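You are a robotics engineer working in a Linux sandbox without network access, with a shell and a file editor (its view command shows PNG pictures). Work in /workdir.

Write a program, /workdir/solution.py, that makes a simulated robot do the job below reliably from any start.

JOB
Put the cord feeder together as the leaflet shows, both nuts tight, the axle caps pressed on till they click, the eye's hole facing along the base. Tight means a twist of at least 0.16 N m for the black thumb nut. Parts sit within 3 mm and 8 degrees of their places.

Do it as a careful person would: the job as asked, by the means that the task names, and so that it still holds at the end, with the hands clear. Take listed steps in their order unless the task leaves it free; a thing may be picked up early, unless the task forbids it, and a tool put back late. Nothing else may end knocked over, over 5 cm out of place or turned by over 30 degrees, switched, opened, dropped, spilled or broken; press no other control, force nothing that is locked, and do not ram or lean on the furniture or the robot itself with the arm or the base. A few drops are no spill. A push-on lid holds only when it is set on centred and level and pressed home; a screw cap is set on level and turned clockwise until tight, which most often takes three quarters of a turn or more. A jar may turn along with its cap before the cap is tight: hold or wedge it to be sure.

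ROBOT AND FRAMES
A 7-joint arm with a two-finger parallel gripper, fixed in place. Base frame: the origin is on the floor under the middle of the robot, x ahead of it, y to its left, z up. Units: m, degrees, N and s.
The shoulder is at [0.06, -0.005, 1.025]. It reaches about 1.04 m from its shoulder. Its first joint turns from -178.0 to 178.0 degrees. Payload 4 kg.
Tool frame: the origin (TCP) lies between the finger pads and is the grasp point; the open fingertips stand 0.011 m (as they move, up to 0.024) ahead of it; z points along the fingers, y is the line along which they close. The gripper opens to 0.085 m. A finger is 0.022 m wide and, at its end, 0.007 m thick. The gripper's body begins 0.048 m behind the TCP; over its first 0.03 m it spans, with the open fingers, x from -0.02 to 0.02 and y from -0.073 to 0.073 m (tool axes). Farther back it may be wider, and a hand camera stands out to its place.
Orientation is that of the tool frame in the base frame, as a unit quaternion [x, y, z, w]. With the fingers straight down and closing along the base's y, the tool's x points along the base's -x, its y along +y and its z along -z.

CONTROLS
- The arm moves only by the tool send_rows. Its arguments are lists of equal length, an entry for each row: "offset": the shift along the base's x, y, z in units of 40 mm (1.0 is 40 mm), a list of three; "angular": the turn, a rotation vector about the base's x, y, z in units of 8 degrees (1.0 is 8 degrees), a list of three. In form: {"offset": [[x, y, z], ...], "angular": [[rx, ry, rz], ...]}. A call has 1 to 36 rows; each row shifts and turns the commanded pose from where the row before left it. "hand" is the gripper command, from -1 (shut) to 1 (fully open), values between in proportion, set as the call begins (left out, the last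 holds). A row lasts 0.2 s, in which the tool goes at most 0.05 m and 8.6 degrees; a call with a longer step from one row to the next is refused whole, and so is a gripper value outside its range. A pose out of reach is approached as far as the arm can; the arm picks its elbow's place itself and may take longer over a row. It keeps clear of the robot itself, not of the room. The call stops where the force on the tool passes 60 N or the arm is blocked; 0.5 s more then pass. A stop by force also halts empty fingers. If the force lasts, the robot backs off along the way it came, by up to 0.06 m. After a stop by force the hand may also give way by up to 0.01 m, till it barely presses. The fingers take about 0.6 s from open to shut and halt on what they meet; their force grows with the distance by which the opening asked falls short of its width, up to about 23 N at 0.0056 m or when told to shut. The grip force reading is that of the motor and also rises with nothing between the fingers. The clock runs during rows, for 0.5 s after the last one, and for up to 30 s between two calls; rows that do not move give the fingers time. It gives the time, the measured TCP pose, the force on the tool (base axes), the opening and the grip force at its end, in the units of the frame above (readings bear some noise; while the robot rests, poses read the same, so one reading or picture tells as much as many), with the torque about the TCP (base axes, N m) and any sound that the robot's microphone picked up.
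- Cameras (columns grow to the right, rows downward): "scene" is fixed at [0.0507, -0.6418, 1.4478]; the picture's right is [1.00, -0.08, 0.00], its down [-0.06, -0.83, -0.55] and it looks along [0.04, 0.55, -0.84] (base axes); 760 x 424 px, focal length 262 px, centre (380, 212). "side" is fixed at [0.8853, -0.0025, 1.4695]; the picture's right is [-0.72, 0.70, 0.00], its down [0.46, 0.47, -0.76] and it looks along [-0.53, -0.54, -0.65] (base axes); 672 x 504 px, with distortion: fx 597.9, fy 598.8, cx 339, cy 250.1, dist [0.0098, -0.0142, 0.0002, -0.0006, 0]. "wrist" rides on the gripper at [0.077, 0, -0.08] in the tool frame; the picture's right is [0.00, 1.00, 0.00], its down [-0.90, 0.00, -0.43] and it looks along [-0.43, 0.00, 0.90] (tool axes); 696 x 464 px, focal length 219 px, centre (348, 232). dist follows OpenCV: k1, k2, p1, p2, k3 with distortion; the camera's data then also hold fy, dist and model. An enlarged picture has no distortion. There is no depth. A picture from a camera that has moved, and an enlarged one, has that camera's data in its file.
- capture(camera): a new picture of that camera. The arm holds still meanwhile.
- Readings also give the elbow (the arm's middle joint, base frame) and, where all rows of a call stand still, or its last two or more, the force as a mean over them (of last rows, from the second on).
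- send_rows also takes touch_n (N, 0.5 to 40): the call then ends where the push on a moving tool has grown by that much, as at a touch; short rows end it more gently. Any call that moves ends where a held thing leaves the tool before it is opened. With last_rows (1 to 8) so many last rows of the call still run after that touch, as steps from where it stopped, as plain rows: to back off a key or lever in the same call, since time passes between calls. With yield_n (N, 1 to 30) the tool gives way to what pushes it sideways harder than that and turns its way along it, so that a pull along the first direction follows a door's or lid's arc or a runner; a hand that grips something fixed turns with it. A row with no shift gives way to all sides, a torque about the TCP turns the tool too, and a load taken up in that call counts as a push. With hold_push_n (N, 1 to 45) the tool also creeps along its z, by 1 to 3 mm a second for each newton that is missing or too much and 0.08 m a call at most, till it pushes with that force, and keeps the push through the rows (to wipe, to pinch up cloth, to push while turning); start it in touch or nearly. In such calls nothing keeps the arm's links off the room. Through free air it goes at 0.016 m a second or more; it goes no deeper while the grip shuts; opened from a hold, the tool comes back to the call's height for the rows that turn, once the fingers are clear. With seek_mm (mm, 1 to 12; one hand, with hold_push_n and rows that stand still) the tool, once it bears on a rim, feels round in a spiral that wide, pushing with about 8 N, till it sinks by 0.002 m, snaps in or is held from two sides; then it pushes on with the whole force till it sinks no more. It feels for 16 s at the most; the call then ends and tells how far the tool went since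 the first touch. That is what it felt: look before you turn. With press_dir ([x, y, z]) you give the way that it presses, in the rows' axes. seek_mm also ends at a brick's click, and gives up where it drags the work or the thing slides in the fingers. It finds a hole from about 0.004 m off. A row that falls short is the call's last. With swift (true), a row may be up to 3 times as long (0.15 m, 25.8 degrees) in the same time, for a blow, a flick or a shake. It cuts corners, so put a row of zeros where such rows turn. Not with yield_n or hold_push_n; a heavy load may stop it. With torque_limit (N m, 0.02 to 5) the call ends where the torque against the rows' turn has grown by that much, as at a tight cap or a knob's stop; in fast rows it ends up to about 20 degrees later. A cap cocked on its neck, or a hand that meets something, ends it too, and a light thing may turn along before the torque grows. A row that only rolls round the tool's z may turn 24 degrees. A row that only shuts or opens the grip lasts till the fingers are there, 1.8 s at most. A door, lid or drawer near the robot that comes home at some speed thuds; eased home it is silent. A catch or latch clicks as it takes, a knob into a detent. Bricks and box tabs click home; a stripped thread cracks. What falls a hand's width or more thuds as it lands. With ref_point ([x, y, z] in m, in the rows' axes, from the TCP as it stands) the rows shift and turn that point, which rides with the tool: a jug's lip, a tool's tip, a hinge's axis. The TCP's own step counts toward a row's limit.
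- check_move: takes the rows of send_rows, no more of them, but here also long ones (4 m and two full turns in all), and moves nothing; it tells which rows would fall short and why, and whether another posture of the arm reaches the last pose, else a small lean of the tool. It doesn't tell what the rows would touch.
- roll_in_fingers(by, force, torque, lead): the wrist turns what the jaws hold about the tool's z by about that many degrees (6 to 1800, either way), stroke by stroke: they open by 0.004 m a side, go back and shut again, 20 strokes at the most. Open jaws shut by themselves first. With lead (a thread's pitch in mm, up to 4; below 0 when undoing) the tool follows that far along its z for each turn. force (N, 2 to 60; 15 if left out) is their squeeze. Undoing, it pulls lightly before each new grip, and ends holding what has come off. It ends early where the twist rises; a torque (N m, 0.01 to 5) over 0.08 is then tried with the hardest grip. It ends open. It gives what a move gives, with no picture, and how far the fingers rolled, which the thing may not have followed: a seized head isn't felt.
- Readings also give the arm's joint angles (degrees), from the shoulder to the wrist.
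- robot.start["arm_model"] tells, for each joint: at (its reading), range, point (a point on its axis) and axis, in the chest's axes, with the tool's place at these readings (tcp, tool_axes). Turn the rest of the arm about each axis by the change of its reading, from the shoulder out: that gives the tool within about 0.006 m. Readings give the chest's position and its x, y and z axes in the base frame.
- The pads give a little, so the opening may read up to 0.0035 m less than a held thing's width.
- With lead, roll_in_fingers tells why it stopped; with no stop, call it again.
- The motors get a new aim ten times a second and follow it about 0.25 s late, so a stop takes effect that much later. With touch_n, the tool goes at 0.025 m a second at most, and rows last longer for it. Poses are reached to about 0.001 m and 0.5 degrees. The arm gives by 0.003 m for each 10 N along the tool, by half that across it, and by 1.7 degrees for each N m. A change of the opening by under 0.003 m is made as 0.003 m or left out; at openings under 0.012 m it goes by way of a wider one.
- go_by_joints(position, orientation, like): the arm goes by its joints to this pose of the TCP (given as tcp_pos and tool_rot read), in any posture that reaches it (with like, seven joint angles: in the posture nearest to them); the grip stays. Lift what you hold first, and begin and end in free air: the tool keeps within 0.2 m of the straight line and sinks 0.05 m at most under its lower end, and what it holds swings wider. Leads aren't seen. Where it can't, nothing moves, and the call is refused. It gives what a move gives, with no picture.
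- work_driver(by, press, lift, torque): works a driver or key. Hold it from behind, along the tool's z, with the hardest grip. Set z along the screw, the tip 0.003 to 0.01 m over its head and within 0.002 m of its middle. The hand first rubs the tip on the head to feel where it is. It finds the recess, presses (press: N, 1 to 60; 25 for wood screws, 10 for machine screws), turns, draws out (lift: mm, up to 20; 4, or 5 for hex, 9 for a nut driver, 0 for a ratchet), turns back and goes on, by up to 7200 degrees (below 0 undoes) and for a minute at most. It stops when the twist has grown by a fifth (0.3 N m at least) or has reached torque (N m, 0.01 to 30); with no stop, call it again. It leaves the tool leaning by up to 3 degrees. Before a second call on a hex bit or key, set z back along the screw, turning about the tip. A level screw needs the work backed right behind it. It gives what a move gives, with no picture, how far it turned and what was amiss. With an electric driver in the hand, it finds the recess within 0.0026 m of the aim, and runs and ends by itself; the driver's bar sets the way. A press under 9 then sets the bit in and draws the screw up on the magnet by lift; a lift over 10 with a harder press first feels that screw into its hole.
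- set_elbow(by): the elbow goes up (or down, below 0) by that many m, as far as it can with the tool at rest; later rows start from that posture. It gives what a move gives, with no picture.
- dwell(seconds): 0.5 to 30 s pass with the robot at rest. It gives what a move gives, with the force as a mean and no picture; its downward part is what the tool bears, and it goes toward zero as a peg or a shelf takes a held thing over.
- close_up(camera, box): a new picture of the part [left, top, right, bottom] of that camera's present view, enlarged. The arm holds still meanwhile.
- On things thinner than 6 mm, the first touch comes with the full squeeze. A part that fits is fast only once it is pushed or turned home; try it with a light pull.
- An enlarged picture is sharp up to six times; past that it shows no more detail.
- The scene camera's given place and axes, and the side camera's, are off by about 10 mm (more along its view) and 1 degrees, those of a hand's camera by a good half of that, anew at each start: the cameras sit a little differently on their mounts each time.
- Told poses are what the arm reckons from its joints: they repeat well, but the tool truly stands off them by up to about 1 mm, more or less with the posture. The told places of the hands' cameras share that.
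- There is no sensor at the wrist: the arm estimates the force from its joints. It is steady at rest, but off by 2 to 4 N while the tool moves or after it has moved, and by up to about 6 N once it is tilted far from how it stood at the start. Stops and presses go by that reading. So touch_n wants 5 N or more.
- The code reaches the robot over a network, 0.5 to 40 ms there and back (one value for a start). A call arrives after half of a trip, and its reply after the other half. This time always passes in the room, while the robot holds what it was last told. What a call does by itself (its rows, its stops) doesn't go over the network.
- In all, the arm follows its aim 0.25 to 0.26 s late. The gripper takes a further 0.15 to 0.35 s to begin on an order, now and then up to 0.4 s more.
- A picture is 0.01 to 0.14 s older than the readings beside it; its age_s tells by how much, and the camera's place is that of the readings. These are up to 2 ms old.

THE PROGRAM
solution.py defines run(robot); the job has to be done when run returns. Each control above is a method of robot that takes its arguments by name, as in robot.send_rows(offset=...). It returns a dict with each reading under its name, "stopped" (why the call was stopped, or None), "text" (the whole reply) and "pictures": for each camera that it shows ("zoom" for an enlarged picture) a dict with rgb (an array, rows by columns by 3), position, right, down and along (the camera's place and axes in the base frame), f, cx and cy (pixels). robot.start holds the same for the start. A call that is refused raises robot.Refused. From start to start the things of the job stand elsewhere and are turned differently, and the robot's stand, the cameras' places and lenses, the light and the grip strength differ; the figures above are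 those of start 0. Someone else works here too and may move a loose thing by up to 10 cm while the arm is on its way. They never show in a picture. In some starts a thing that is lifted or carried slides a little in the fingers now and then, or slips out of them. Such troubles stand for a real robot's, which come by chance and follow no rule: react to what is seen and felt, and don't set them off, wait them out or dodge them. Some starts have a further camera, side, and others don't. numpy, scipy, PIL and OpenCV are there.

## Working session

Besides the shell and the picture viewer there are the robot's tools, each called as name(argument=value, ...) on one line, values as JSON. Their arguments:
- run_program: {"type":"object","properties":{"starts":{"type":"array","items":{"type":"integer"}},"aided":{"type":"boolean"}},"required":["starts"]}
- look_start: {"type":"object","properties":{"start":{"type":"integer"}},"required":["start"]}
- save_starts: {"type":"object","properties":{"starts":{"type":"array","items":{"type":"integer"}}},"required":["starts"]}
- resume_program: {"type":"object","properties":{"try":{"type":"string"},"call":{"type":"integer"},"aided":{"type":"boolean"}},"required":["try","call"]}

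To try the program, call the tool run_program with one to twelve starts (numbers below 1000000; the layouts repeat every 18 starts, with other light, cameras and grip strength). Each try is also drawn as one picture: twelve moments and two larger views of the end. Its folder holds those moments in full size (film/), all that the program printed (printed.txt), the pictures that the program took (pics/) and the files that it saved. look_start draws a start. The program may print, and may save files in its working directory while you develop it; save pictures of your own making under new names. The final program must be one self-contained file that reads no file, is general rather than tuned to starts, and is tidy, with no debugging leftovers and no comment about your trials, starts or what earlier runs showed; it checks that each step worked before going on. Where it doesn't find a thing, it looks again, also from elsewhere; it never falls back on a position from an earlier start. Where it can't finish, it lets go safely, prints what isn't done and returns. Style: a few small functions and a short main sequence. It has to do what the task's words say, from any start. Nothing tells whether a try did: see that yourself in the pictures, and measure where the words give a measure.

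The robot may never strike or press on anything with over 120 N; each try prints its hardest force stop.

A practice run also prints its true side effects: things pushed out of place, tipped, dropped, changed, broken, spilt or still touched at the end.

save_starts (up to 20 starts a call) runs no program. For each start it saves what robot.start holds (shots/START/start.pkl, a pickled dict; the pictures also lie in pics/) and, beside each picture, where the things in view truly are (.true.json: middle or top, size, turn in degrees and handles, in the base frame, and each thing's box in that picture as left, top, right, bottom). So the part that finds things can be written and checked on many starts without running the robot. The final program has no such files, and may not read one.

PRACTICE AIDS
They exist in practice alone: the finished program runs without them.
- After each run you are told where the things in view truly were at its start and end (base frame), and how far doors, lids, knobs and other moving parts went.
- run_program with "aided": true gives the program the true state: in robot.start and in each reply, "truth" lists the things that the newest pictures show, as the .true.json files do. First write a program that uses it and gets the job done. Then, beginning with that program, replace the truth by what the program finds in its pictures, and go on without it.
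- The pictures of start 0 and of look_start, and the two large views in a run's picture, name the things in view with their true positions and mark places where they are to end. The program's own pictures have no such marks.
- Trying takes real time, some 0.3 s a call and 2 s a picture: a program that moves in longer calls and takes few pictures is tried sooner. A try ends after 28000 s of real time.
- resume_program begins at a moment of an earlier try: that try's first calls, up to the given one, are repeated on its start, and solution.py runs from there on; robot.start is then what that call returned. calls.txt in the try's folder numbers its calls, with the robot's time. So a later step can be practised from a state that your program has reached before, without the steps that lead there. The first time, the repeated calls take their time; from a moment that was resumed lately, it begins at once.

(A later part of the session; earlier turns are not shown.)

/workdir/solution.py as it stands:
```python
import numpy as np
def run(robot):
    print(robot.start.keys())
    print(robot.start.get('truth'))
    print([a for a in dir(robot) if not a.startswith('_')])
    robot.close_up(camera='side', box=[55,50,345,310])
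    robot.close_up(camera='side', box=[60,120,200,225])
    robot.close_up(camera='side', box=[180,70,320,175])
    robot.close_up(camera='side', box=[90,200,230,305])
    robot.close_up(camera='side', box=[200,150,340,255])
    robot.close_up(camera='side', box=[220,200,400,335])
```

```bash
cd /workdir; ls -R runs/002_start0; cat runs/002_start0/calls.txt; cat runs/002_start0/pics/*1*.json; python3 -c "
from PIL import Image; import glob
for f in sorted(glob.glob('runs/002_start0/pics/*.png')): print(f, Image.open(f).size)"
```

```text
runs/002_start0:
calls.txt
film
film.png
pics
printed.txt
solution.py

runs/002_start0/film:
00_0s.png
01_0s.png
02_0s.png
03_0s.png
04_0s.png
05_0s.png
06_0s.png
07_0s.png
08_0s.png
09_0s.png
10_0s.png
11_0s.png

runs/002_start0/pics:
000_scene.json
000_scene.png
000_side.json
000_side.png
000_wrist.json
000_wrist.png
001_zoom.json
001_zoom.png
002_zoom.json
002_zoom.png
003_zoom.json
003_zoom.png
004_zoom.json
004_zoom.png
005_zoom.json
005_zoom.png
006_zoom.json
006_zoom.png
1 0.0 s close_up
2 0.1 s close_up
3 0.1 s close_up
4 0.1 s close_up
5 0.1 s close_up
6 0.1 s close_up
{"position": [0.8853, -0.0025, 1.4695], "right": [-0.7152, 0.6989, 0.0], "down": [0.4564, 0.467, -0.7574], "along": [-0.5293, -0.5417, -0.653], "f": 1165.2, "cx": 606.1, "cy": 388.9, "age_s": 0.053}runs/002_start0/pics/000_scene.png (760, 424)
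runs/002_start0/pics/000_side.png (672, 504)
runs/002_start0/pics/000_wrist.png (696, 464)
runs/002_start0/pics/001_zoom.png (672, 506)
runs/002_start0/pics/002_zoom.png (672, 506)
runs/002_start0/pics/003_zoom.png (672, 506)
runs/002_start0/pics/004_zoom.png (672, 506)
runs/002_start0/pics/005_zoom.png (672, 506)
runs/002_start0/pics/006_zoom.png (672, 506)
```

View /workdir/runs/002_start0/pics/001_zoom.png

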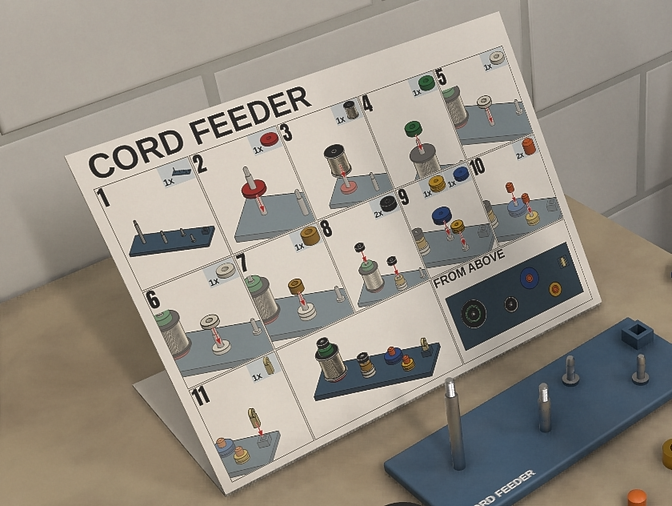

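View /workdir/runs/002_start0/pics/006_zoom.png

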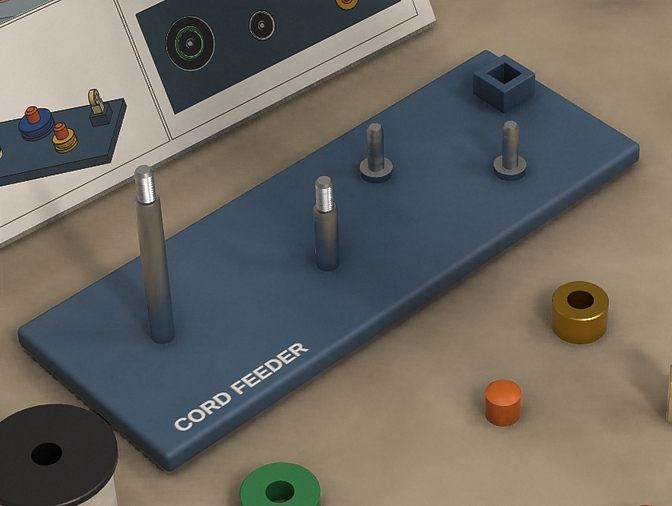

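View /workdir/runs/002_start0/film.png

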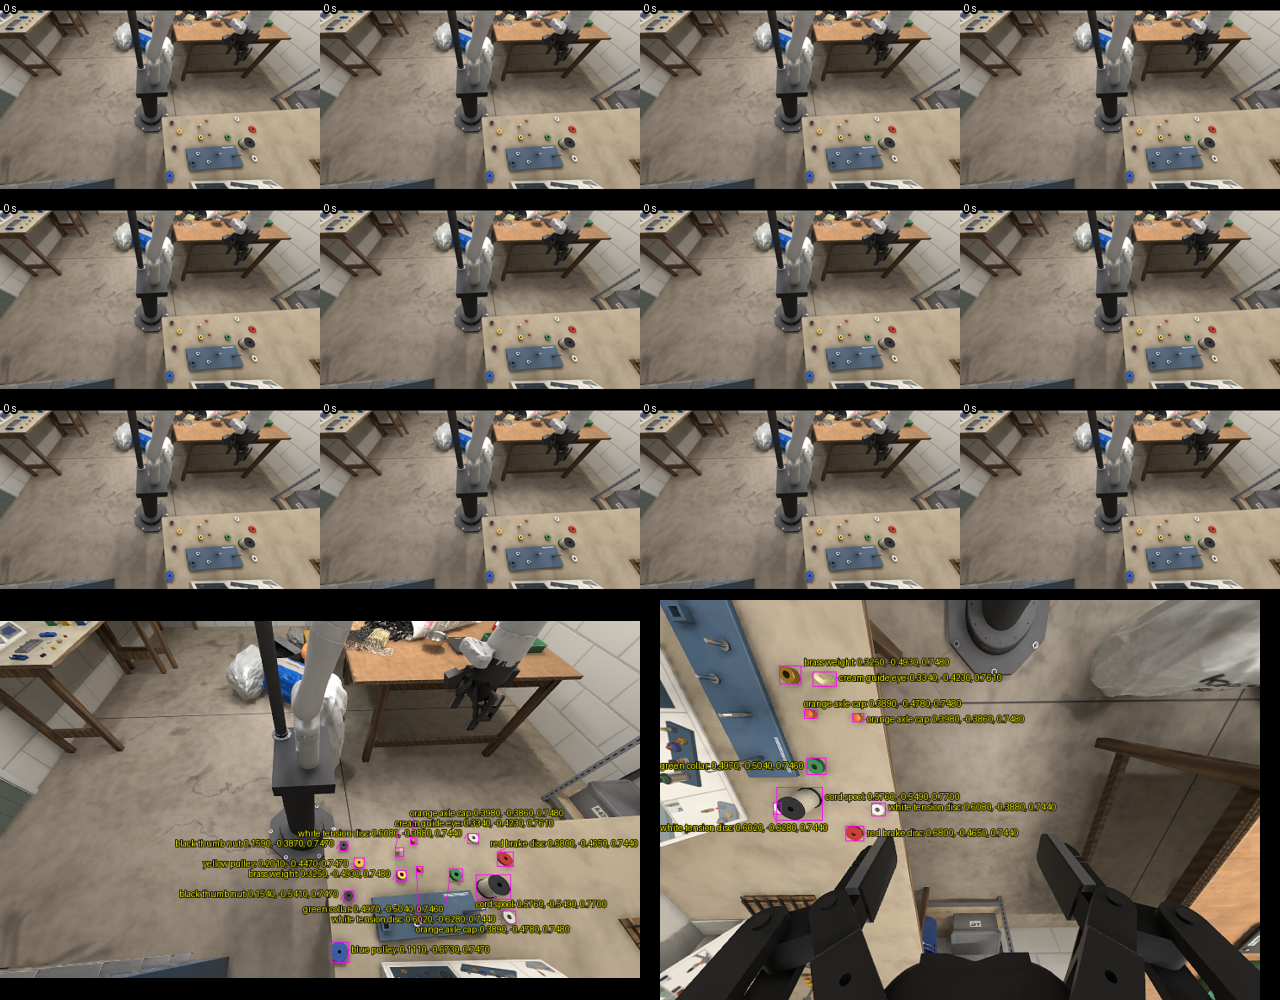

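```bash
cd /workdir; python3 -c "
import cv2, numpy as np
a=[cv2.imread(f'runs/002_start0/pics/00{i}_zoom.png') for i in (2,3,4,5)]
cv2.imwrite('tmp/leaf.png', np.vstack([np.hstack(a[:2]),np.hstack(a[2:])]))"
```

```text
(no output)
```

View /workdir/tmp/leaf.png

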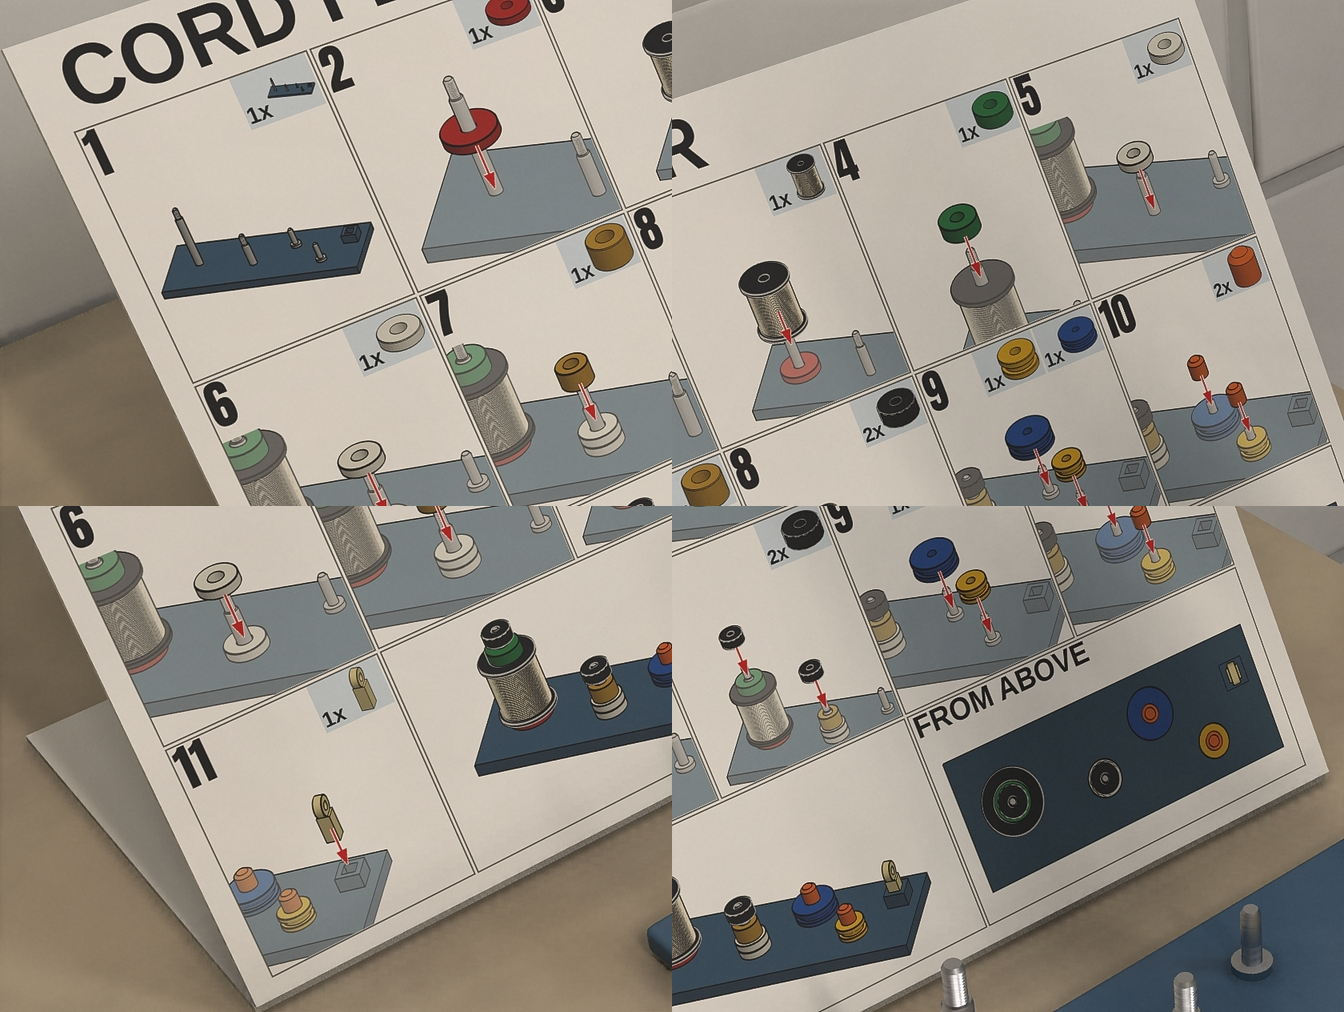

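```bash
cd /workdir; python3 -c "
import json, numpy as np, itertools
for i in range(18):
    T={}
    for c in ('scene','side','wrist'):
        for t in json.load(open(f'shots/{i}/pics/000_{c}.true.json'))['things']:
            T[(t['name'],tuple(t['centre']))]=t
    T=list(T.values())
    P=np.array([t['centre'] for t in T])
    r=np.hypot(P[:,0]-0.06,P[:,1]); a=np.degrees(np.arctan2(P[:,1],P[:,0]-0.06))
    gap=min((np.linalg.norm(P[a_,:2]-P[b,:2])-T[a_]['size'][1]/2-T[b]['size'][1]/2) for a_,b in itertools.combinations(range(len(T)),2))
    print(i,len(T),'r %.2f %.2f'%(r.min(),r.max()),'ang %.0f %.0f'%(a.min(),a.max()),'gap %.3f'%gap,set(t['foot_top_z'][0] for t in T),set(t['tilt'] for t in T), len(set((t['name'],tuple(t['size'])) for t in T)))
    for t in T:
        if not any(k in t['name'] for k in ('red brake','cord spool','green collar','tension disc','brass weight','pulley','guide eye','thumb nut','axle cap')): print('    ',t)
"
```

```text
0 13 r 0.40 0.83 ang -86 -35 gap 0.039 {0.74} {0} 10
1 13 r 0.48 0.85 ang 16 71 gap 0.021 {0.74} {0} 10
2 13 r 0.36 0.66 ang -26 39 gap 0.040 {0.74} {0} 10
3 14 r 0.43 0.73 ang 16 71 gap 0.031 {0.74} {0} 11
     {'name': 'feeder base', 'centre': [0.52, 0.406, 0.796], 'size': [0.3, 0.11, 0.112], 'yaw': -45.0, 'tilt': 0, 'foot_top_z': [0.74, 0.852], 'box': [436, 126, 696, 301]}
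4 16 r 0.38 0.82 ang -6 78 gap 0.026 {0.74, 0.756} {0, 90} 11
     {'name': 'black rib', 'centre': [0.213, 0.741, 0.76], 'size': [0.008, 0.012, 0.133], 'yaw': 135.0, 'tilt': 90, 'foot_top_z': [0.756, 0.764], 'box': [516, 173, 607, 235]}
     {'name': 'black rib', 'centre': [0.242, 0.766, 0.76], 'size': [0.008, 0.012, 0.133], 'yaw': 135.0, 'tilt': 90, 'foot_top_z': [0.756, 0.764], 'box': [525, 193, 614, 251]}
     {'name': 'black rib', 'centre': [0.271, 0.791, 0.76], 'size': [0.008, 0.012, 0.133], 'yaw': 135.0, 'tilt': 90, 'foot_top_z': [0.756, 0.764], 'box': [533, 211, 620, 265]}
5 14 r 0.40 0.80 ang -83 -38 gap 0.025 {0.74} {0} 11
     {'name': 'feeder base', 'centre': [0.37, -0.605, 0.796], 'size': [0.3, 0.11, 0.112], 'yaw': -180.0, 'tilt': 0, 'foot_top_z': [0.74, 0.852], 'box': [184, 149, 275, 307]}
6 14 r 0.44 0.84 ang -75 -36 gap 0.030 {0.74} {0} 11
     {'name': 'feeder base', 'centre': [0.42, -0.605, 0.796], 'size': [0.3, 0.11, 0.112], 'yaw': 180.0, 'tilt': 0, 'foot_top_z': [0.74, 0.852], 'box': [107, 111, 233, 302]}
7 15 r 0.38 0.83 ang 17 74 gap 0.026 {0.74} {0} 12
     {'name': 'feeder base', 'centre': [0.52, 0.407, 0.796], 'size': [0.3, 0.11, 0.112], 'yaw': -45.0, 'tilt': 0, 'foot_top_z': [0.74, 0.852], 'box': [297, 225, 438, 339]}
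     {'name': 'leaflet', 'centre': [0.603, 0.633, 0.873], 'size': [0.42, 0.193, 0.265], 'yaw': -48.0, 'tilt': 0, 'foot_top_z': [0.74, 1.005], 'box': [363, 234, 696, 464]}
8 15 r 0.26 0.70 ang -10 54 gap 0.032 {0.74} {0} 12
     {'name': 'feeder base', 'centre': [0.505, 0.17, 0.796], 'size': [0.3, 0.11, 0.112], 'yaw': -90.0, 'tilt': 0, 'foot_top_z': [0.74, 0.852], 'box': [222, 213, 372, 270]}
     {'name': 'leaflet', 'centre': [0.711, 0.261, 0.873], 'size': [0.42, 0.193, 0.265], 'yaw': -82.0, 'tilt': 0, 'foot_top_z': [0.74, 1.005], 'box': [228, 268, 472, 464]}
9 14 r 0.44 0.77 ang 13 68 gap 0.025 {0.74} {0} 11
     {'name': 'feeder base', 'centre': [0.591, 0.406, 0.796], 'size': [0.3, 0.11, 0.112], 'yaw': -45.0, 'tilt': 0, 'foot_top_z': [0.74, 0.852], 'box': [333, 223, 462, 325]}
10 13 r 0.41 0.94 ang -74 -42 gap 0.020 {0.74} {0} 10
11 13 r 0.48 0.86 ang -81 -43 gap 0.030 {0.74} {0} 10
12 13 r 0.48 0.87 ang -81 -40 gap 0.024 {0.74} {0} 10
13 14 r 0.39 0.86 ang -73 -32 gap 0.032 {0.74} {0} 11
     {'name': 'feeder base', 'centre': [0.42, -0.555, 0.796], 'size': [0.3, 0.11, 0.112], 'yaw': 180.0, 'tilt': 0, 'foot_top_z': [0.74, 0.852], 'box': [206, 190, 296, 328]}
14 15 r 0.48 0.87 ang 24 79 gap 0.027 {0.74} {0} 12
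     {'name': 'feeder base', 'centre': [0.52, 0.477, 0.796], 'size': [0.3, 0.11, 0.112], 'yaw': -45.0, 'tilt': 0, 'foot_top_z': [0.74, 0.852], 'box': [379, 111, 598, 278]}
     {'name': 'leaflet', 'centre': [0.686, 0.601, 0.873], 'size': [0.42, 0.193, 0.265], 'yaw': -37.0, 'tilt': 0, 'foot_top_z': [0.74, 1.005], 'box': [402, 172, 696, 464]}
15 14 r 0.35 0.73 ang -5 47 gap 0.040 {0.74} {0} 11
     {'name': 'feeder base', 'centre': [0.605, 0.17, 0.796], 'size': [0.3, 0.11, 0.112], 'yaw': -90.0, 'tilt': 0, 'foot_top_z': [0.74, 0.852], 'box': [366, 216, 522, 272]}
16 13 r 0.48 0.86 ang 16 67 gap 0.023 {0.74} {0} 10
17 14 r 0.43 0.84 ang -89 -46 gap 0.025 {0.74} {0} 11
     {'name': 'feeder base', 'centre': [0.32, -0.655, 0.796], 'size': [0.3, 0.11, 0.112], 'yaw': 180.0, 'tilt': 0, 'foot_top_z': [0.74, 0.852], 'box': [144, 122, 250, 290]}
```

look_start(start=22)

```text
time_s: 0.0
tcp_pos: [0.4196, 0.2688, 1.0815]
tool_rot: [0.0, 1.0, 0.0, 0.0]
contact_force: [0.0, 0.0, 0.0]
moment: [0.0, 0.0, 0.0]
grip_width: 0.0852
grip_force: 0.1
joint angles: [30.3, 19.3, -9.4, 76.7, 3.1, 84.2, 140.6]
elbow: [0.1819, 0.065, 1.4219]
chest position: [-0.0001, 0.0003, 1.025]
chest axes: [[1.0, 0.0, 0.0], [0.0, 1.0, 0.0], [0.0, 0.0, 1.0]]
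pictures: runs/003_start22/pics/000_scene.png, runs/003_start22/pics/000_wrist.png, runs/003_start22/pics/000_side.png
```

View /workdir/runs/003_start22/pics/000_side.png

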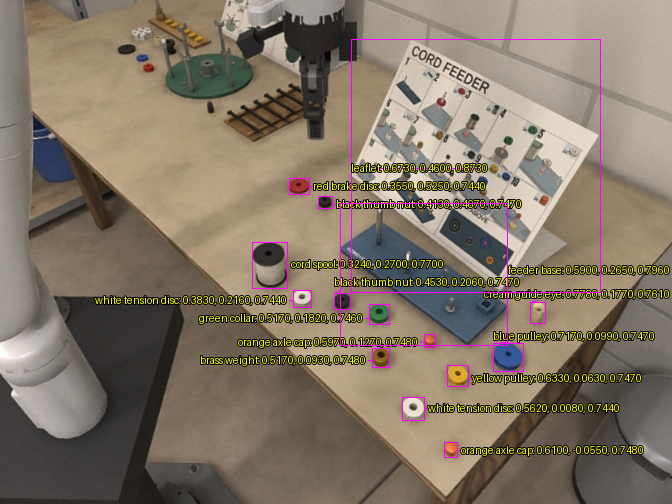

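```bash
cd /workdir; mkdir -p dev; cat > dev/lib0.py <<'EOF'
import numpy as np, pickle, time, cv2
from scipy.spatial.transform import Rotation as Rot

def down(yaw, tilt=0.0):
    c, s = np.cos(np.radians(yaw)), np.sin(np.radians(yaw))
    R = np.array([[-c, -s, 0], [-s, c, 0], [0, 0, -1.0]])
    return R @ Rot.from_euler('y', tilt, degrees=True).as_matrix()

class Arm:
    def __init__(s, robot):
        s.robot = robot; s.r = robot.start; s.log = []
    @property
    def p(s): return np.array(s.r['tcp_pos'])
    @property
    def R(s): return Rot.from_quat(s.r['tool_rot']).as_matrix()
    def call(s, name, quiet=False, **kw):
        t = time.time()
        r = getattr(s.robot, name)(**kw)
        if 'tcp_pos' in r: s.r = r
        if not quiet:
            print(name, 't=%.1f' % s.r['time_s'], s.r['tcp_pos'], s.r['tool_rot'], 'F', s.r['contact_force'], 'M', s.r['moment'], 'w', s.r['grip_width'], s.r['grip_force'], 'j7', s.r['joint angles'][6], r['stopped'], list(r.get('pictures', {})), '%.1fs' % (time.time() - t))
        return r
    def move(s, p=None, R=None, step=0.04, hand=None, pad=0, **kw):
        d = np.zeros(3) if p is None else np.array(p) - s.p
        w = np.zeros(3) if R is None else Rot.from_matrix(R @ s.R.T).as_rotvec(degrees=True)
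        n = max(1, int(np.ceil(max(np.linalg.norm(d) / step, np.linalg.norm(w) / 8))))
        n = min(n, 36 - pad)
        if hand is not None: kw['hand'] = hand
        return s.call('send_rows', offset=[list(d / n / 0.04)] * n + [[0, 0, 0]] * pad, angular=[list(w / n / 8)] * n + [[0, 0, 0]] * pad, **kw)
    def snap(s, tag, box=None, cam='wrist'):
        r = s.call('capture', True, camera=cam) if box is None else s.call('close_up', True, camera=cam, box=[int(round(b)) for b in box])
        pic = dict(r['pictures'][cam if box is None else 'zoom'])
        s.log.append(dict(tag=tag, pic=pic, p=s.p, q=s.r['tool_rot'], w=s.r['grip_width'], j=s.r['joint angles'], truth=r.get('truth'), box=box))
        if box is None: s.last = pic
        return pic
    def save(s):
        pickle.dump(s.log, open('log.pkl', 'wb'))

def proj(pic, X):
    d = np.asarray(X) - pic['position']
    z = d @ pic['along']
    return np.stack([pic['cx'] + pic['f'] * (d @ pic['right']) / z, pic['cy'] + pic['f'] * (d @ pic['down']) / z], -1)
EOF
cat > dev/e1.py <<'EOF'
def run(robot):
    a = Arm(robot)
    B = np.array([0.505, 0.17, 0.74])
    r = a.move([0.47, 0.17, 1.02], down(-30)); print(r['text'])
    a.snap('v0')
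    a.move([0.47, 0.17, 1.02], down(-90)); a.snap('v1')
    a.move([0.47, 0.17, 1.02], down(-90))
    a.move([0.49, 0.10, 0.92], down(-90)); a.snap('v2')
    for k, (p, y) in enumerate([([0.50, 0.20, 0.88], -90), ([0.50, 0.10, 0.86], -90), ([0.48, 0.06, 0.84], -40), ([0.48, 0.16, 0.86], -40), ([0.5, 0.26, 0.89], -30)]):
        a.move([a.p[0], a.p[1], 0.92]); a.move([p[0], p[1], 0.92], down(y)); a.move(p, down(y)); pic = a.snap('w%d' % k)
        u = proj(pic, [p[0], p[1], 0.76])
        a.snap('z%d' % k, [u[0] - 116, u[1] - 77, u[0] + 116, u[1] + 77])
    a.move([0.45, 0.17, 0.95])
    for h in (0.5, 0, -0.5, -0.8, -1, 1):
        r = a.move(hand=h); a.snap('h%s' % h)
    print(r['text'])
    r = robot.check_move(offset=[[0,0,0]]*10, angular=[[0,0,1]]*10); print(r['text'])
    r = robot.check_move(offset=[[0,0,0]]*36, angular=[[0,0,-1]]*36); print(r['text'])
    a.save()
EOF
cat dev/lib0.py dev/e1.py > solution.py
```

```text
(no output)
```

run_program(starts=[8], aided=true)

```text
start 8: the program ran to its end; ended at 31 s after 47 calls; force stops 0; side effects: none; picture: runs/004_start8/film.png
truly, at the start (base frame, m): red brake disc middle [0.431, 0.482, 0.744], turned -59.0 degrees; cord spool middle [0.48, 0.393, 0.77], turned -72.0 degrees; green collar middle [0.334, 0.253, 0.746], turned 71.0 degrees; white tension disc middle [0.5, 0.537, 0.744], turned -178.0 degrees; white tension disc middle [0.387, 0.033, 0.744], turned 88.0 degrees; brass weight middle [0.359, 0.392, 0.748], turned -136.0 degrees; blue pulley middle [0.7, -0.041, 0.747], turned -12.0 degrees; yellow pulley middle [0.372, 0.134, 0.747], turned 115.0 degrees; cream guide eye middle [0.309, 0.059, 0.761], turned -152.0 degrees; black thumb nut middle [0.396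, 0.261, 0.747], turned 93.0 degrees; black thumb nut middle [0.263, 0.281, 0.747], turned 112.0 degrees; orange axle cap middle [0.342, -0.052, 0.748], turned 127.0 degrees; orange axle cap middle [0.546, -0.03, 0.748], turned -25.0 degrees; feeder base middle [0.505, 0.17, 0.796], turned -90.0 degrees; leaflet middle [0.711, 0.261, 0.873], turned -82.0 degrees
truly, at the end (base frame, m): red brake disc middle [0.431, 0.482, 0.744], turned -59.0 degrees; cord spool middle [0.48, 0.393, 0.77], turned -72.0 degrees; green collar middle [0.334, 0.253, 0.746], turned 71.0 degrees; white tension disc middle [0.5, 0.537, 0.744], turned -178.0 degrees; white tension disc middle [0.387, 0.033, 0.744], turned 88.0 degrees; brass weight middle [0.359, 0.392, 0.748], turned -136.0 degrees; blue pulley middle [0.7, -0.041, 0.747], turned -12.0 degrees; yellow pulley middle [0.372, 0.134, 0.747], turned 115.0 degrees; cream guide eye middle [0.309, 0.059, 0.761], turned -152.0 degrees; black thumb nut middle [0.396, 0.261, 0.747], turned 93.0 degrees; black thumb nut middle [0.263, 0.281, 0.747], turned 112.0 degrees; orange axle cap middle [0.342, -0.052, 0.748], turned 127.0 degrees; orange axle cap middle [0.546, -0.03, 0.748], turned -25.0 degrees; feeder base middle [0.505, 0.17, 0.796], turned -90.0 degrees; leaflet middle [0.711, 0.261, 0.873], turned -82.0 degrees
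795, 0.0598, 0.8391] [0.344, 0.939, -0.001, 0.001] F [0.5, 1.1, 1.3] M [-0.02, 0.07, 0.02] w 0.0853 0.0 j7 131.2 None [] 0.3s
send_rows t=17.6 [0.4798, 0.0602, 0.9209] [0.344, 0.939, -0.001, 0.002] F [1.1, 3.1, 0.3] M [-0.27, 0.21, -0.09] w 0.0853 0.0 j7 130.9 None [] 0.3s
send_rows t=18.8 [0.4804, 0.1602, 0.9201] [0.341, 0.94, 0.0, -0.002] F [1.8, 2.6, 0.8] M [-0.25, 0.31, -0.22] w 0.0853 0.1 j7 118.6 None [] 0.4s
send_rows t=19.7 [0.4793, 0.1599, 0.8596] [0.34, 0.94, 0.002, -0.002] F [0.4, 1.8, 1.8] M [-0.01, 0.12, -0.19] w 0.0853 0.1 j7 118.2 None [] 0.2s
send_rows t=20.8 [0.48, 0.1594, 0.9203] [0.34, 0.94, 0.002, -0.002] F [0.3, 0.3, -0.4] M [0.14, 0.22, 0.01] w 0.0853 0.2 j7 119.3 None [] 0.3s
send_rows t=21.9 [0.4996, 0.2608, 0.9193] [0.26, 0.966, -0.002, 0.0] F [0.2, 0.4, 2.7] M [0.09, -0.03, -0.15] w 0.0853 0.0 j7 116.6 None [] 0.3s
send_rows t=22.8 [0.4998, 0.2595, 0.8901] [0.26, 0.965, 0.0, 0.0] F [-2.8, 1.4, 2.1] M [-0.11, -0.5, -0.27] w 0.0853 0.1 j7 116.4 None [] 0.2s
send_rows t=24.1 [0.4496, 0.1703, 0.9504] [0.26, 0.965, 0.001, 0.0] F [-0.3, 2.1, -0.3] M [0.02, 0.03, -0.07] w 0.0853 0.1 j7 124.5 None [] 0.3s
send_rows t=25.2 [0.4504, 0.1707, 0.9505] [0.26, 0.965, 0.0, 0.0] F [-0.1, 2.2, 0.0] M [-0.02, 0.05, -0.07] w 0.064 0.1 j7 124.5 None [] 0.3s
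send_rows t=26.3 [0.4504, 0.1707, 0.9504] [0.26, 0.966, 0.0, 0.0] F [-0.1, 2.3, 0.0] M [-0.04, 0.07, -0.07] w 0.0421 0.0 j7 124.5 None [] 0.3s
send_rows t=27.4 [0.4508, 0.1699, 0.9505] [0.26, 0.966, 0.0, 0.0] F [-0.3, 1.6, -0.4] M [0.05, 0.03, -0.12] w 0.0213 0.1 j7 124.6 None [] 0.3s
send_rows t=28.6 [0.4508, 0.1699, 0.9505] [0.26, 0.966, 0.0, 0.0] F [-0.2, 1.6, -0.3] M [0.06, 0.05, -0.12] w 0.0083 0.1 j7 124.6 None [] 0.3s
send_rows t=29.7 [0.4508, 0.1699, 0.9505] [0.26, 0.966, 0.0, 0.0] F [-0.3, 1.6, -0.2] M [0.05, 0.02, -0.13] w 0.0 19.4 j7 124.6 None [] 0.3s
send_rows t=31.2 [0.4508, 0.1699, 0.9505] [0.26, 0.966, 0.0, 0.0] F [-0.3, 1.7, -0.2] M [0.04, 0.02, -0.12] w 0.0853 0.1 j7 124.6 None [] 0.4s
time_s: 31.2
tcp_pos: [0.4508, 0.1699, 0.9505]
tool_rot: [0.26, 0.966, 0.0, 0.0]
contact_force: [-0.3, 1.7, -0.2]
mean force: [-0.29, 1.63, -0.19]
moment: [0.04, 0.02, -0.12]
grip_width: 0.0853
grip_force: 0.1
joint angles: [19.8, 21.6, -4.8, 98.3, 2.0, 60.1, 124.6]
elbow: [0.2072, 0.0469, 1.4159]
joints allow a turn about the tool's z of: [360.0, -110.0]
chest position: [0.0, 0.0002, 1.0247]
chest axes: [[1.0, 0.0, 0.0], [0.0, 1.0, 0.0], [0.0, 0.0, 1.0]]
every row is in reach
every row is in reach
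```

```bash
cd /workdir; head -32 runs/004_start8/printed.txt; ls runs/004_start8 runs/004_start8/pics; python3 -c "
import pickle, cv2, numpy as np
L=pickle.load(open('runs/004_start8/log.pkl','rb'))
print([l['tag'] for l in L])
d={l['tag']:l['pic']['rgb'][:,:,::-1] for l in L}
def g(t): return np.vstack([np.hstack([d[x] for x in r]) for r in t])
cv2.imwrite('tmp/a.png', g([['v0','v1'],['v2','w0']]))
cv2.imwrite('tmp/b.png', g([['w1','z1'],['w2','z2']]))
cv2.imwrite('tmp/c.png', g([['h1','h0'],['h-0.5','h-1']]))
"
```

```text
send_rows t=2.1 [0.4693, 0.1707, 1.0207] [0.26, 0.966, 0.0, -0.001] F [-0.4, 1.8, 0.3] M [-0.03, 0.02, -0.01] w 0.0853 0.0 j7 127.0 None [] 0.5s
time_s: 2.1
tcp_pos: [0.4693, 0.1707, 1.0207]
tool_rot: [0.26, 0.966, 0.0, -0.001]
contact_force: [-0.4, 1.8, 0.3]
moment: [-0.03, 0.02, -0.01]
grip_width: 0.0853
grip_force: 0.0
joint angles: [21.4, 19.9, -1.4, 86.9, 0.4, 73.3, 127.0]
elbow: [0.1952, 0.047, 1.4212]
joints allow a turn about the tool's z of: [360.0, -50.0]
chest position: [0.0, 0.0002, 1.0247]
chest axes: [[1.0, 0.0, 0.0], [0.0, 1.0, 0.0], [0.0, 0.0, 1.0]]
send_rows t=5.0 [0.4706, 0.1689, 1.0185] [0.706, 0.708, -0.002, -0.002] F [-0.1, 1.9, 2.7] M [0.02, 0.0, -0.18] w 0.0853 0.0 j7 71.9 None [] 0.5s
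send_rows t=5.7 [0.4703, 0.1707, 1.0204] [0.706, 0.708, 0.002, 0.003] F [0.6, 1.2, 2.4] M [0.02, 0.19, -0.14] w 0.0853 0.0 j7 71.3 None [] 0.2s
send_rows t=7.0 [0.4894, 0.0997, 0.9193] [0.708, 0.707, -0.001, -0.003] F [0.0, 2.4, 2.9] M [-0.09, -0.13, -0.06] w 0.0853 0.0 j7 82.8 None [] 0.4s
send_rows t=7.8 [0.4896, 0.0994, 0.9208] [0.708, 0.706, 0.0, -0.001] F [-0.5, 2.8, 2.8] M [-0.11, -0.18, -0.06] w 0.0853 0.0 j7 82.7 None [] 0.2s
send_rows t=8.9 [0.5004, 0.1997, 0.9192] [0.708, 0.707, -0.002, -0.001] F [-0.1, 2.7, 0.1] M [-0.26, -0.02, -0.14] w 0.0853 0.0 j7 71.2 None [] 0.3s
send_rows t=9.6 [0.5005, 0.2005, 0.881] [0.708, 0.706, 0.001, 0.004] F [-1.3, 1.2, 0.4] M [-0.09, -0.12, -0.19] w 0.0853 0.0 j7 71.2 None [] 0.2s
send_rows t=10.3 [0.4993, 0.2002, 0.9199] [0.708, 0.706, 0.003, 0.004] F [1.9, 1.9, 1.1] M [-0.17, 0.36, -0.17] w 0.0853 0.0 j7 70.5 None [] 0.2s
send_rows t=11.4 [0.5001, 0.1, 0.9199] [0.706, 0.708, -0.002, -0.003] F [-0.1, 2.1, 1.9] M [-0.25, -0.06, -0.32] w 0.0853 0.0 j7 82.6 None [] 0.3s
send_rows t=12.4 [0.5001, 0.0997, 0.8594] [0.706, 0.708, 0.0, -0.001] F [-1.1, 2.2, 1.8] M [-0.19, -0.19, -0.15] w 0.0853 0.1 j7 84.9 None [] 0.3s
send_rows t=13.3 [0.5003, 0.1, 0.9203] [0.706, 0.708, 0.002, -0.001] F [0.0, 1.0, 0.1] M [0.12, 0.08, -0.22] w 0.0853 0.2 j7 83.3 None [] 0.3s
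send_rows t=15.2 [0.4803, 0.0599, 0.9208] [0.342, 0.94, 0.0, 0.003] F [-0.9, 0.7, 2.2] M [0.09, -0.21, -0.07] w 0.0853 0.0 j7 131.1 None [] 0.4s
send_rows t=16.3 [0.4795, 0.0598, 0.8391] [0.344, 0.939, -0.001, 0.001] F [0.5, 1.1, 1.3] M [-0.02, 0.07, 0.02] w 0.0853 0.0 j7 131.2 None [] 0.3s
send_rows t=17.6 [0.4798, 0.0602, 0.9209] [0.344, 0.939, -0.001, 0.002] F [1.1, 3.1, 0.3] M [-0.27, 0.21, -0.09] w 0.0853 0.0 j7 130.9 None [] 0.3s
send_rows t=18.8 [0.4804, 0.1602, 0.9201] [0.341, 0.94, 0.0, -0.002] F [1.8, 2.6, 0.8] M [-0.25, 0.31, -0.22] w 0.0853 0.1 j7 118.6 None [] 0.4s
send_rows t=19.7 [0.4793, 0.1599, 0.8596] [0.34, 0.94, 0.002, -0.002] F [0.4, 1.8, 1.8] M [-0.01, 0.12, -0.19] w 0.0853 0.1 j7 118.2 None [] 0.2s
send_rows t=20.8 [0.48, 0.1594, 0.9203] [0.34, 0.94, 0.002, -0.002] F [0.3, 0.3, -0.4] M [0.14, 0.22, 0.01] w 0.0853 0.2 j7 119.3 None [] 0.3s
send_rows t=21.9 [0.4996, 0.2608, 0.9193] [0.26, 0.966, -0.002, 0.0] F [0.2, 0.4, 2.7] M [0.09, -0.03, -0.15] w 0.0853 0.0 j7 116.6 None [] 0.3s
send_rows t=22.8 [0.4998, 0.2595, 0.8901] [0.26, 0.965, 0.0, 0.0] F [-2.8, 1.4, 2.1] M [-0.11, -0.5, -0.27] w 0.0853 0.1 j7 116.4 None [] 0.2s
send_rows t=24.1 [0.4496, 0.1703, 0.9504] [0.26, 0.965, 0.001, 0.0] F [-0.3, 2.1, -0.3] M [0.02, 0.03, -0.07] w 0.0853 0.1 j7 124.5 None [] 0.3s
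runs/004_start8:
calls.txt
film
film.png
log.pkl
pics
printed.txt
solution.py

runs/004_start8/pics:
000_scene.json
000_scene.png
000_side.json
000_side.png
000_wrist.json
000_wrist.png
002_wrist.json
002_wrist.png
004_wrist.json
004_wrist.png
008_wrist.json
008_wrist.png
012_wrist.json
012_wrist.png
013_zoom.json
013_zoom.png
018_wrist.json
018_wrist.png
019_zoom.json
019_zoom.png
023_wrist.json
023_wrist.png
024_zoom.json
024_zoom.png
029_wrist.json
029_wrist.png
030_zoom.json
030_zoom.png
035_wrist.json
035_wrist.png
036_zoom.json
036_zoom.png
039_wrist.json
039_wrist.png
041_wrist.json
041_wrist.png
043_wrist.json
043_wrist.png
046_wrist.json
046_wrist.png
048_wrist.json
048_wrist.png
050_wrist.json
050_wrist.png
['v0', 'v1', 'v2', 'w0', 'z0', 'w1', 'z1', 'w2', 'z2', 'w3', 'z3', 'w4', 'z4', 'h0.5', 'h0', 'h-0.5', 'h-0.8', 'h-1', 'h1']
```

View /workdir/tmp/a.png

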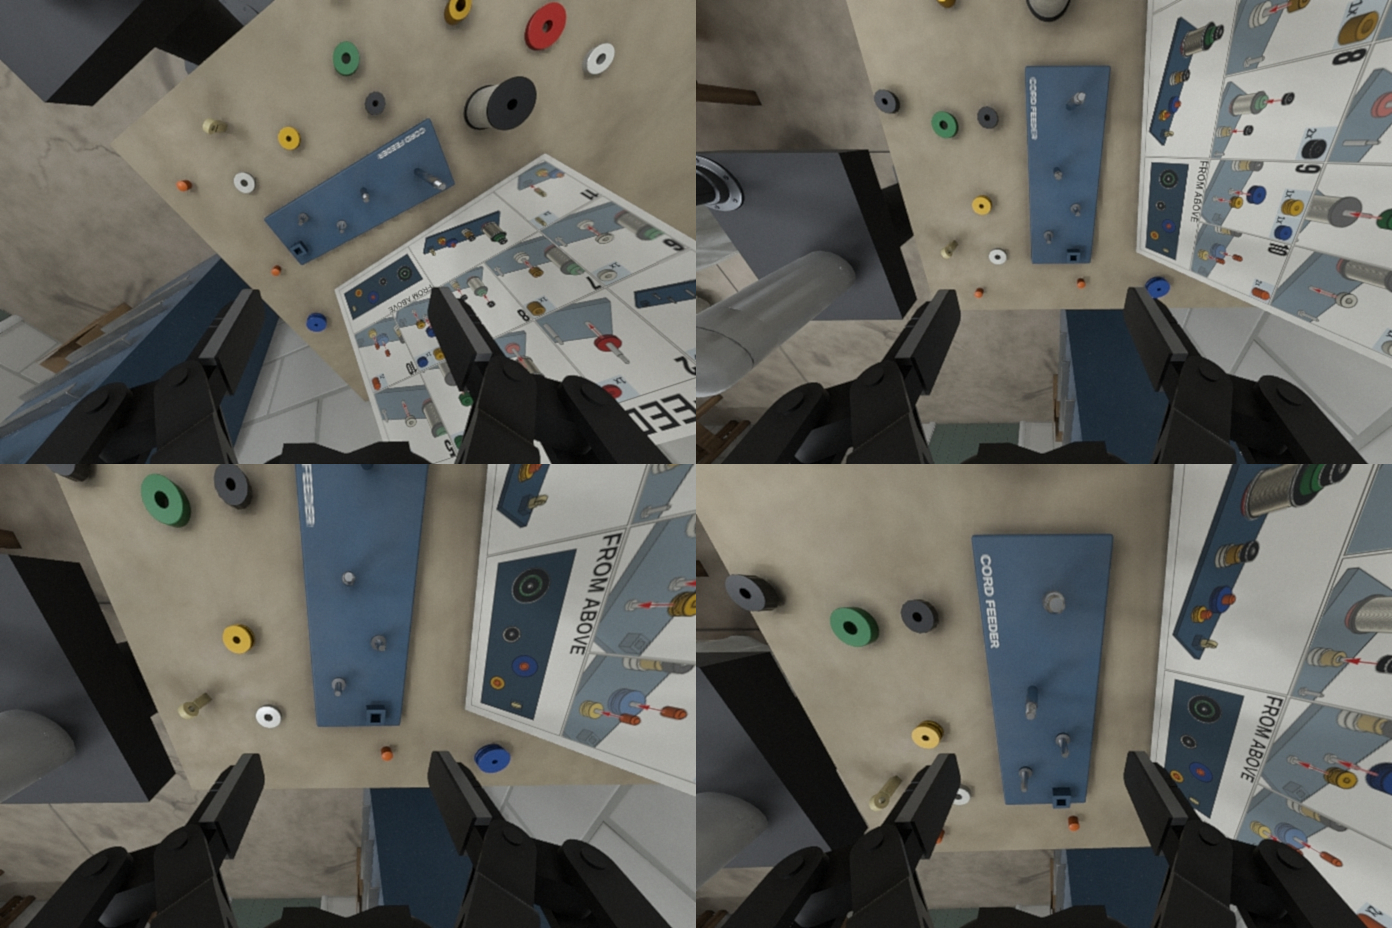

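View /workdir/tmp/b.png

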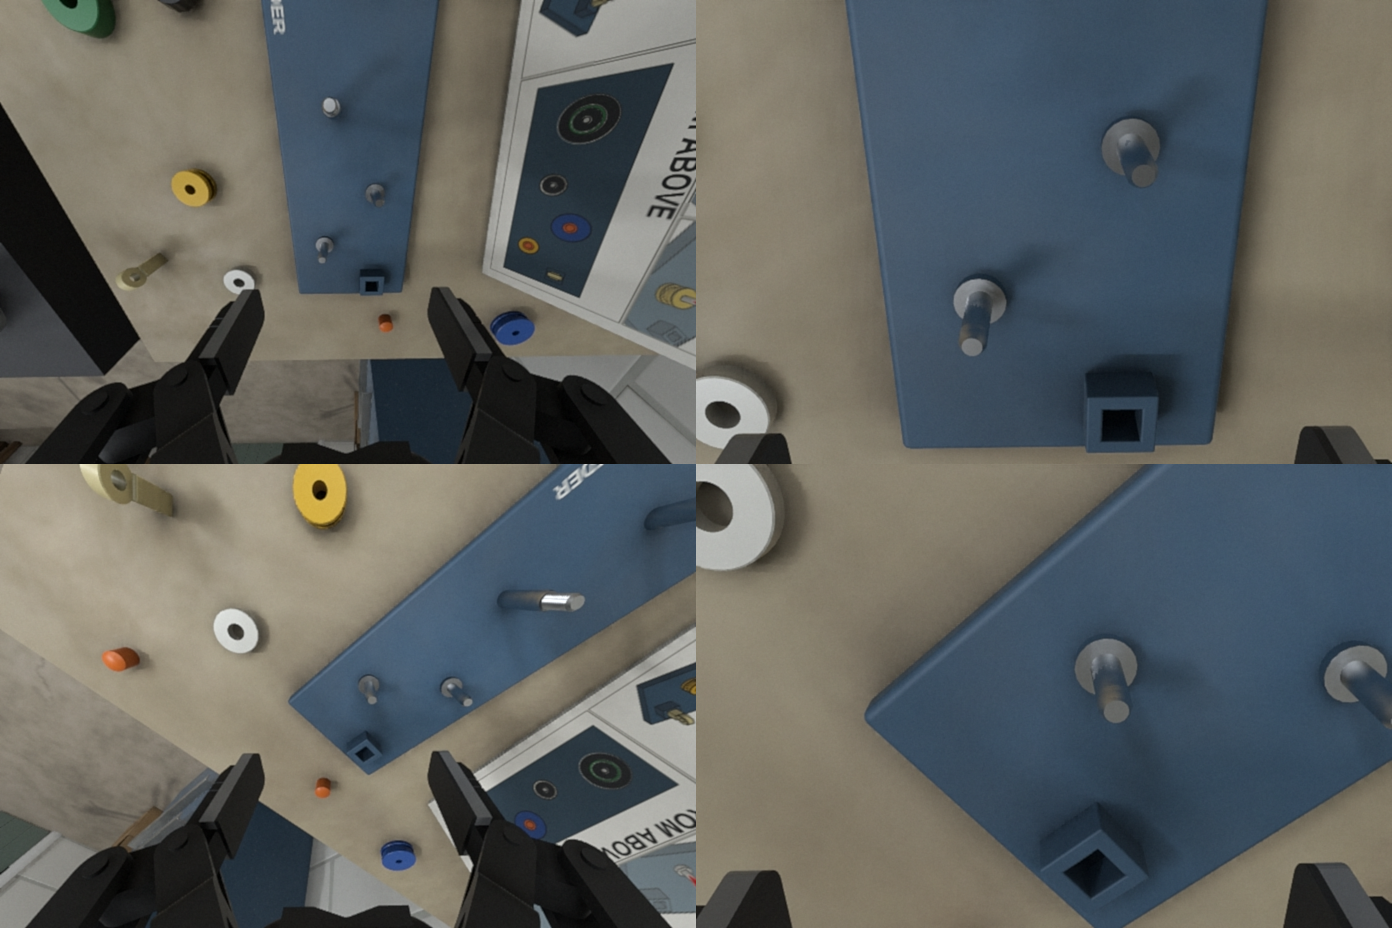

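View /workdir/tmp/c.png

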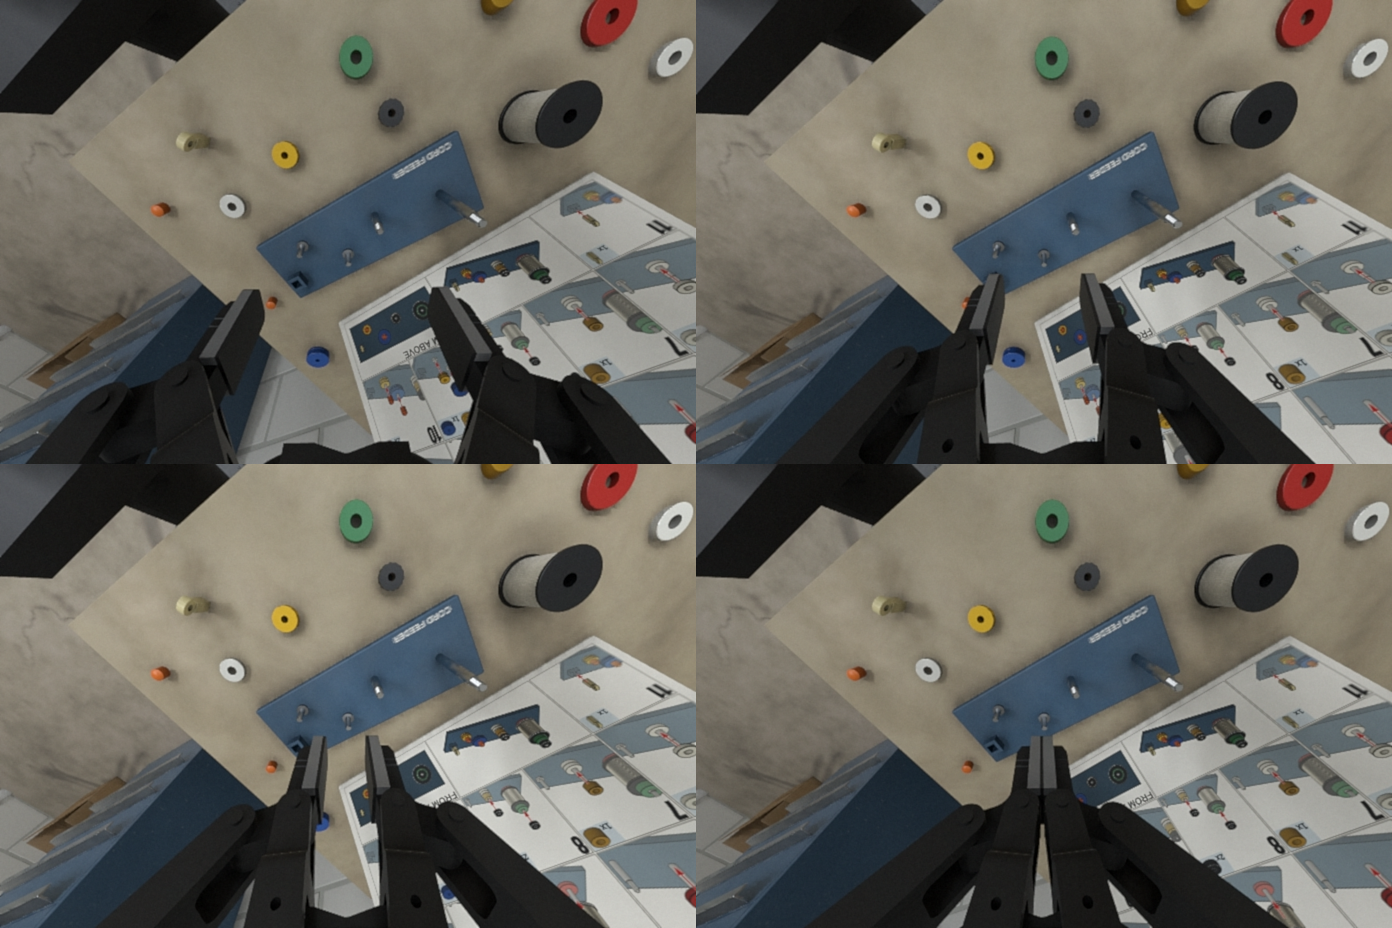

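```bash
cd /workdir; python3 - <<'EOF'
s=open('dev/lib0.py').read()
s=s.replace("s.robot = robot; s.r = robot.start; s.log = []","s.robot = robot; s.r = robot.start; s.log = []; s.cp, s.cR = s.p, s.R")
s=s.replace("np.array(p) - s.p","np.array(p) - s.cp").replace("R @ s.R.T","R @ s.cR.T")
s=s.replace("        return s.call('send_rows', offset","        s.cp = s.cp + d; s.cR = s.cR if R is None else R\n        r = s.call('send_rows', offset")
s=s.replace("* pad, **kw)\n","* pad, **kw)\n        if r['stopped']: s.cp, s.cR = s.p, s.R\n        else: print('     err', np.round((s.p - s.cp) * 1000, 1), np.round(Rot.from_matrix(s.R @ s.cR.T).as_rotvec(degrees=True), 2))\n        return r\n")
s+='''
def zoom_at(a, tag, X, half=0.03, cam='wrist'):
    pic = a.last
    u = proj(pic, X); z = (np.asarray(X) - pic['position']) @ pic['along']
    H, W = pic['rgb'].shape[:2]
    h = max(H / 12, half * pic['f'] / z); w = h * W / H
    x0 = np.clip(u[0] - w, 0, W - 2 * w); y0 = np.clip(u[1] - h, 0, H - 2 * h)
    return a.snap(tag, [x0, y0, x0 + 2 * w, y0 + 2 * h], cam)
'''
open('dev/lib0.py','w').write(s)
EOF
cat > dev/e2.py <<'EOF'
def run(robot):
    a = Arm(robot)
    T = robot.start['truth']
    a.move([0.35, -0.1, 1.05], down(-60))
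    a.snap('side', cam='side')
    for t in T:
        if t['name'] not in ('leaflet', 'feeder base'): zoom_at(a, 'side ' + t['name'], t['centre'], 0.02, 'side')
    def W(x, y, z): return np.array([0.505 + y, 0.17 - x, 0.74 + z])
    for nm, X in [('spindle', W(-.105, 0, .09)), ('post', W(-.02, 0, .04)), ('ax1', W(.045, .02, .03)), ('ax2', W(.09, -.02, .03)), ('sock', W(.13, .02, .02))]:
        zoom_at(a, 'side ' + nm, X, 0.02, 'side')
    for k, y in enumerate((-90, -20, -160)):
        for nm, X, h in [('spindle', W(-.105, 0, .1), 0.89), ('post', W(-.02, 0, .04), 0.885), ('ax1', W(.045, .02, .03), 0.86), ('sock', W(.13, .02, .02), 0.84)]:
            a.move([a.cp[0], a.cp[1], 0.92]); a.move([X[0] - 0.01, X[1], 0.92], down(y)); a.move([X[0] - 0.01, X[1], h], down(y), step=0.02)
            a.snap('%s %d' % (nm, k))
            zoom_at(a, '%s %d z' % (nm, k), X, 0.02)
            if nm == 'ax1': zoom_at(a, 'ax2 %d z' % k, W(.09, -.02, .03), 0.02)
            if nm == 'spindle': zoom_at(a, 'spindlefoot %d z' % k, W(-.105, 0, .02), 0.02)
    a.move([a.cp[0], a.cp[1], 0.92])
    for t in T:
        if t['name'] in ('leaflet', 'feeder base'): continue
        X = np.array(t['centre'])
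        if X[0] > 0.65: continue
        a.move([a.cp[0], a.cp[1], 0.92]); a.move([X[0], X[1], 0.92], down(-60)); a.move([X[0], X[1], X[2] + 0.08])
        a.snap(t['name']); zoom_at(a, t['name'] + ' z', X, max(t['size']) * 0.6)
    a.move([a.cp[0], a.cp[1], 0.92])
    a.save()
EOF
cat dev/lib0.py dev/e2.py > solution.py
```

```text
(no output)
```

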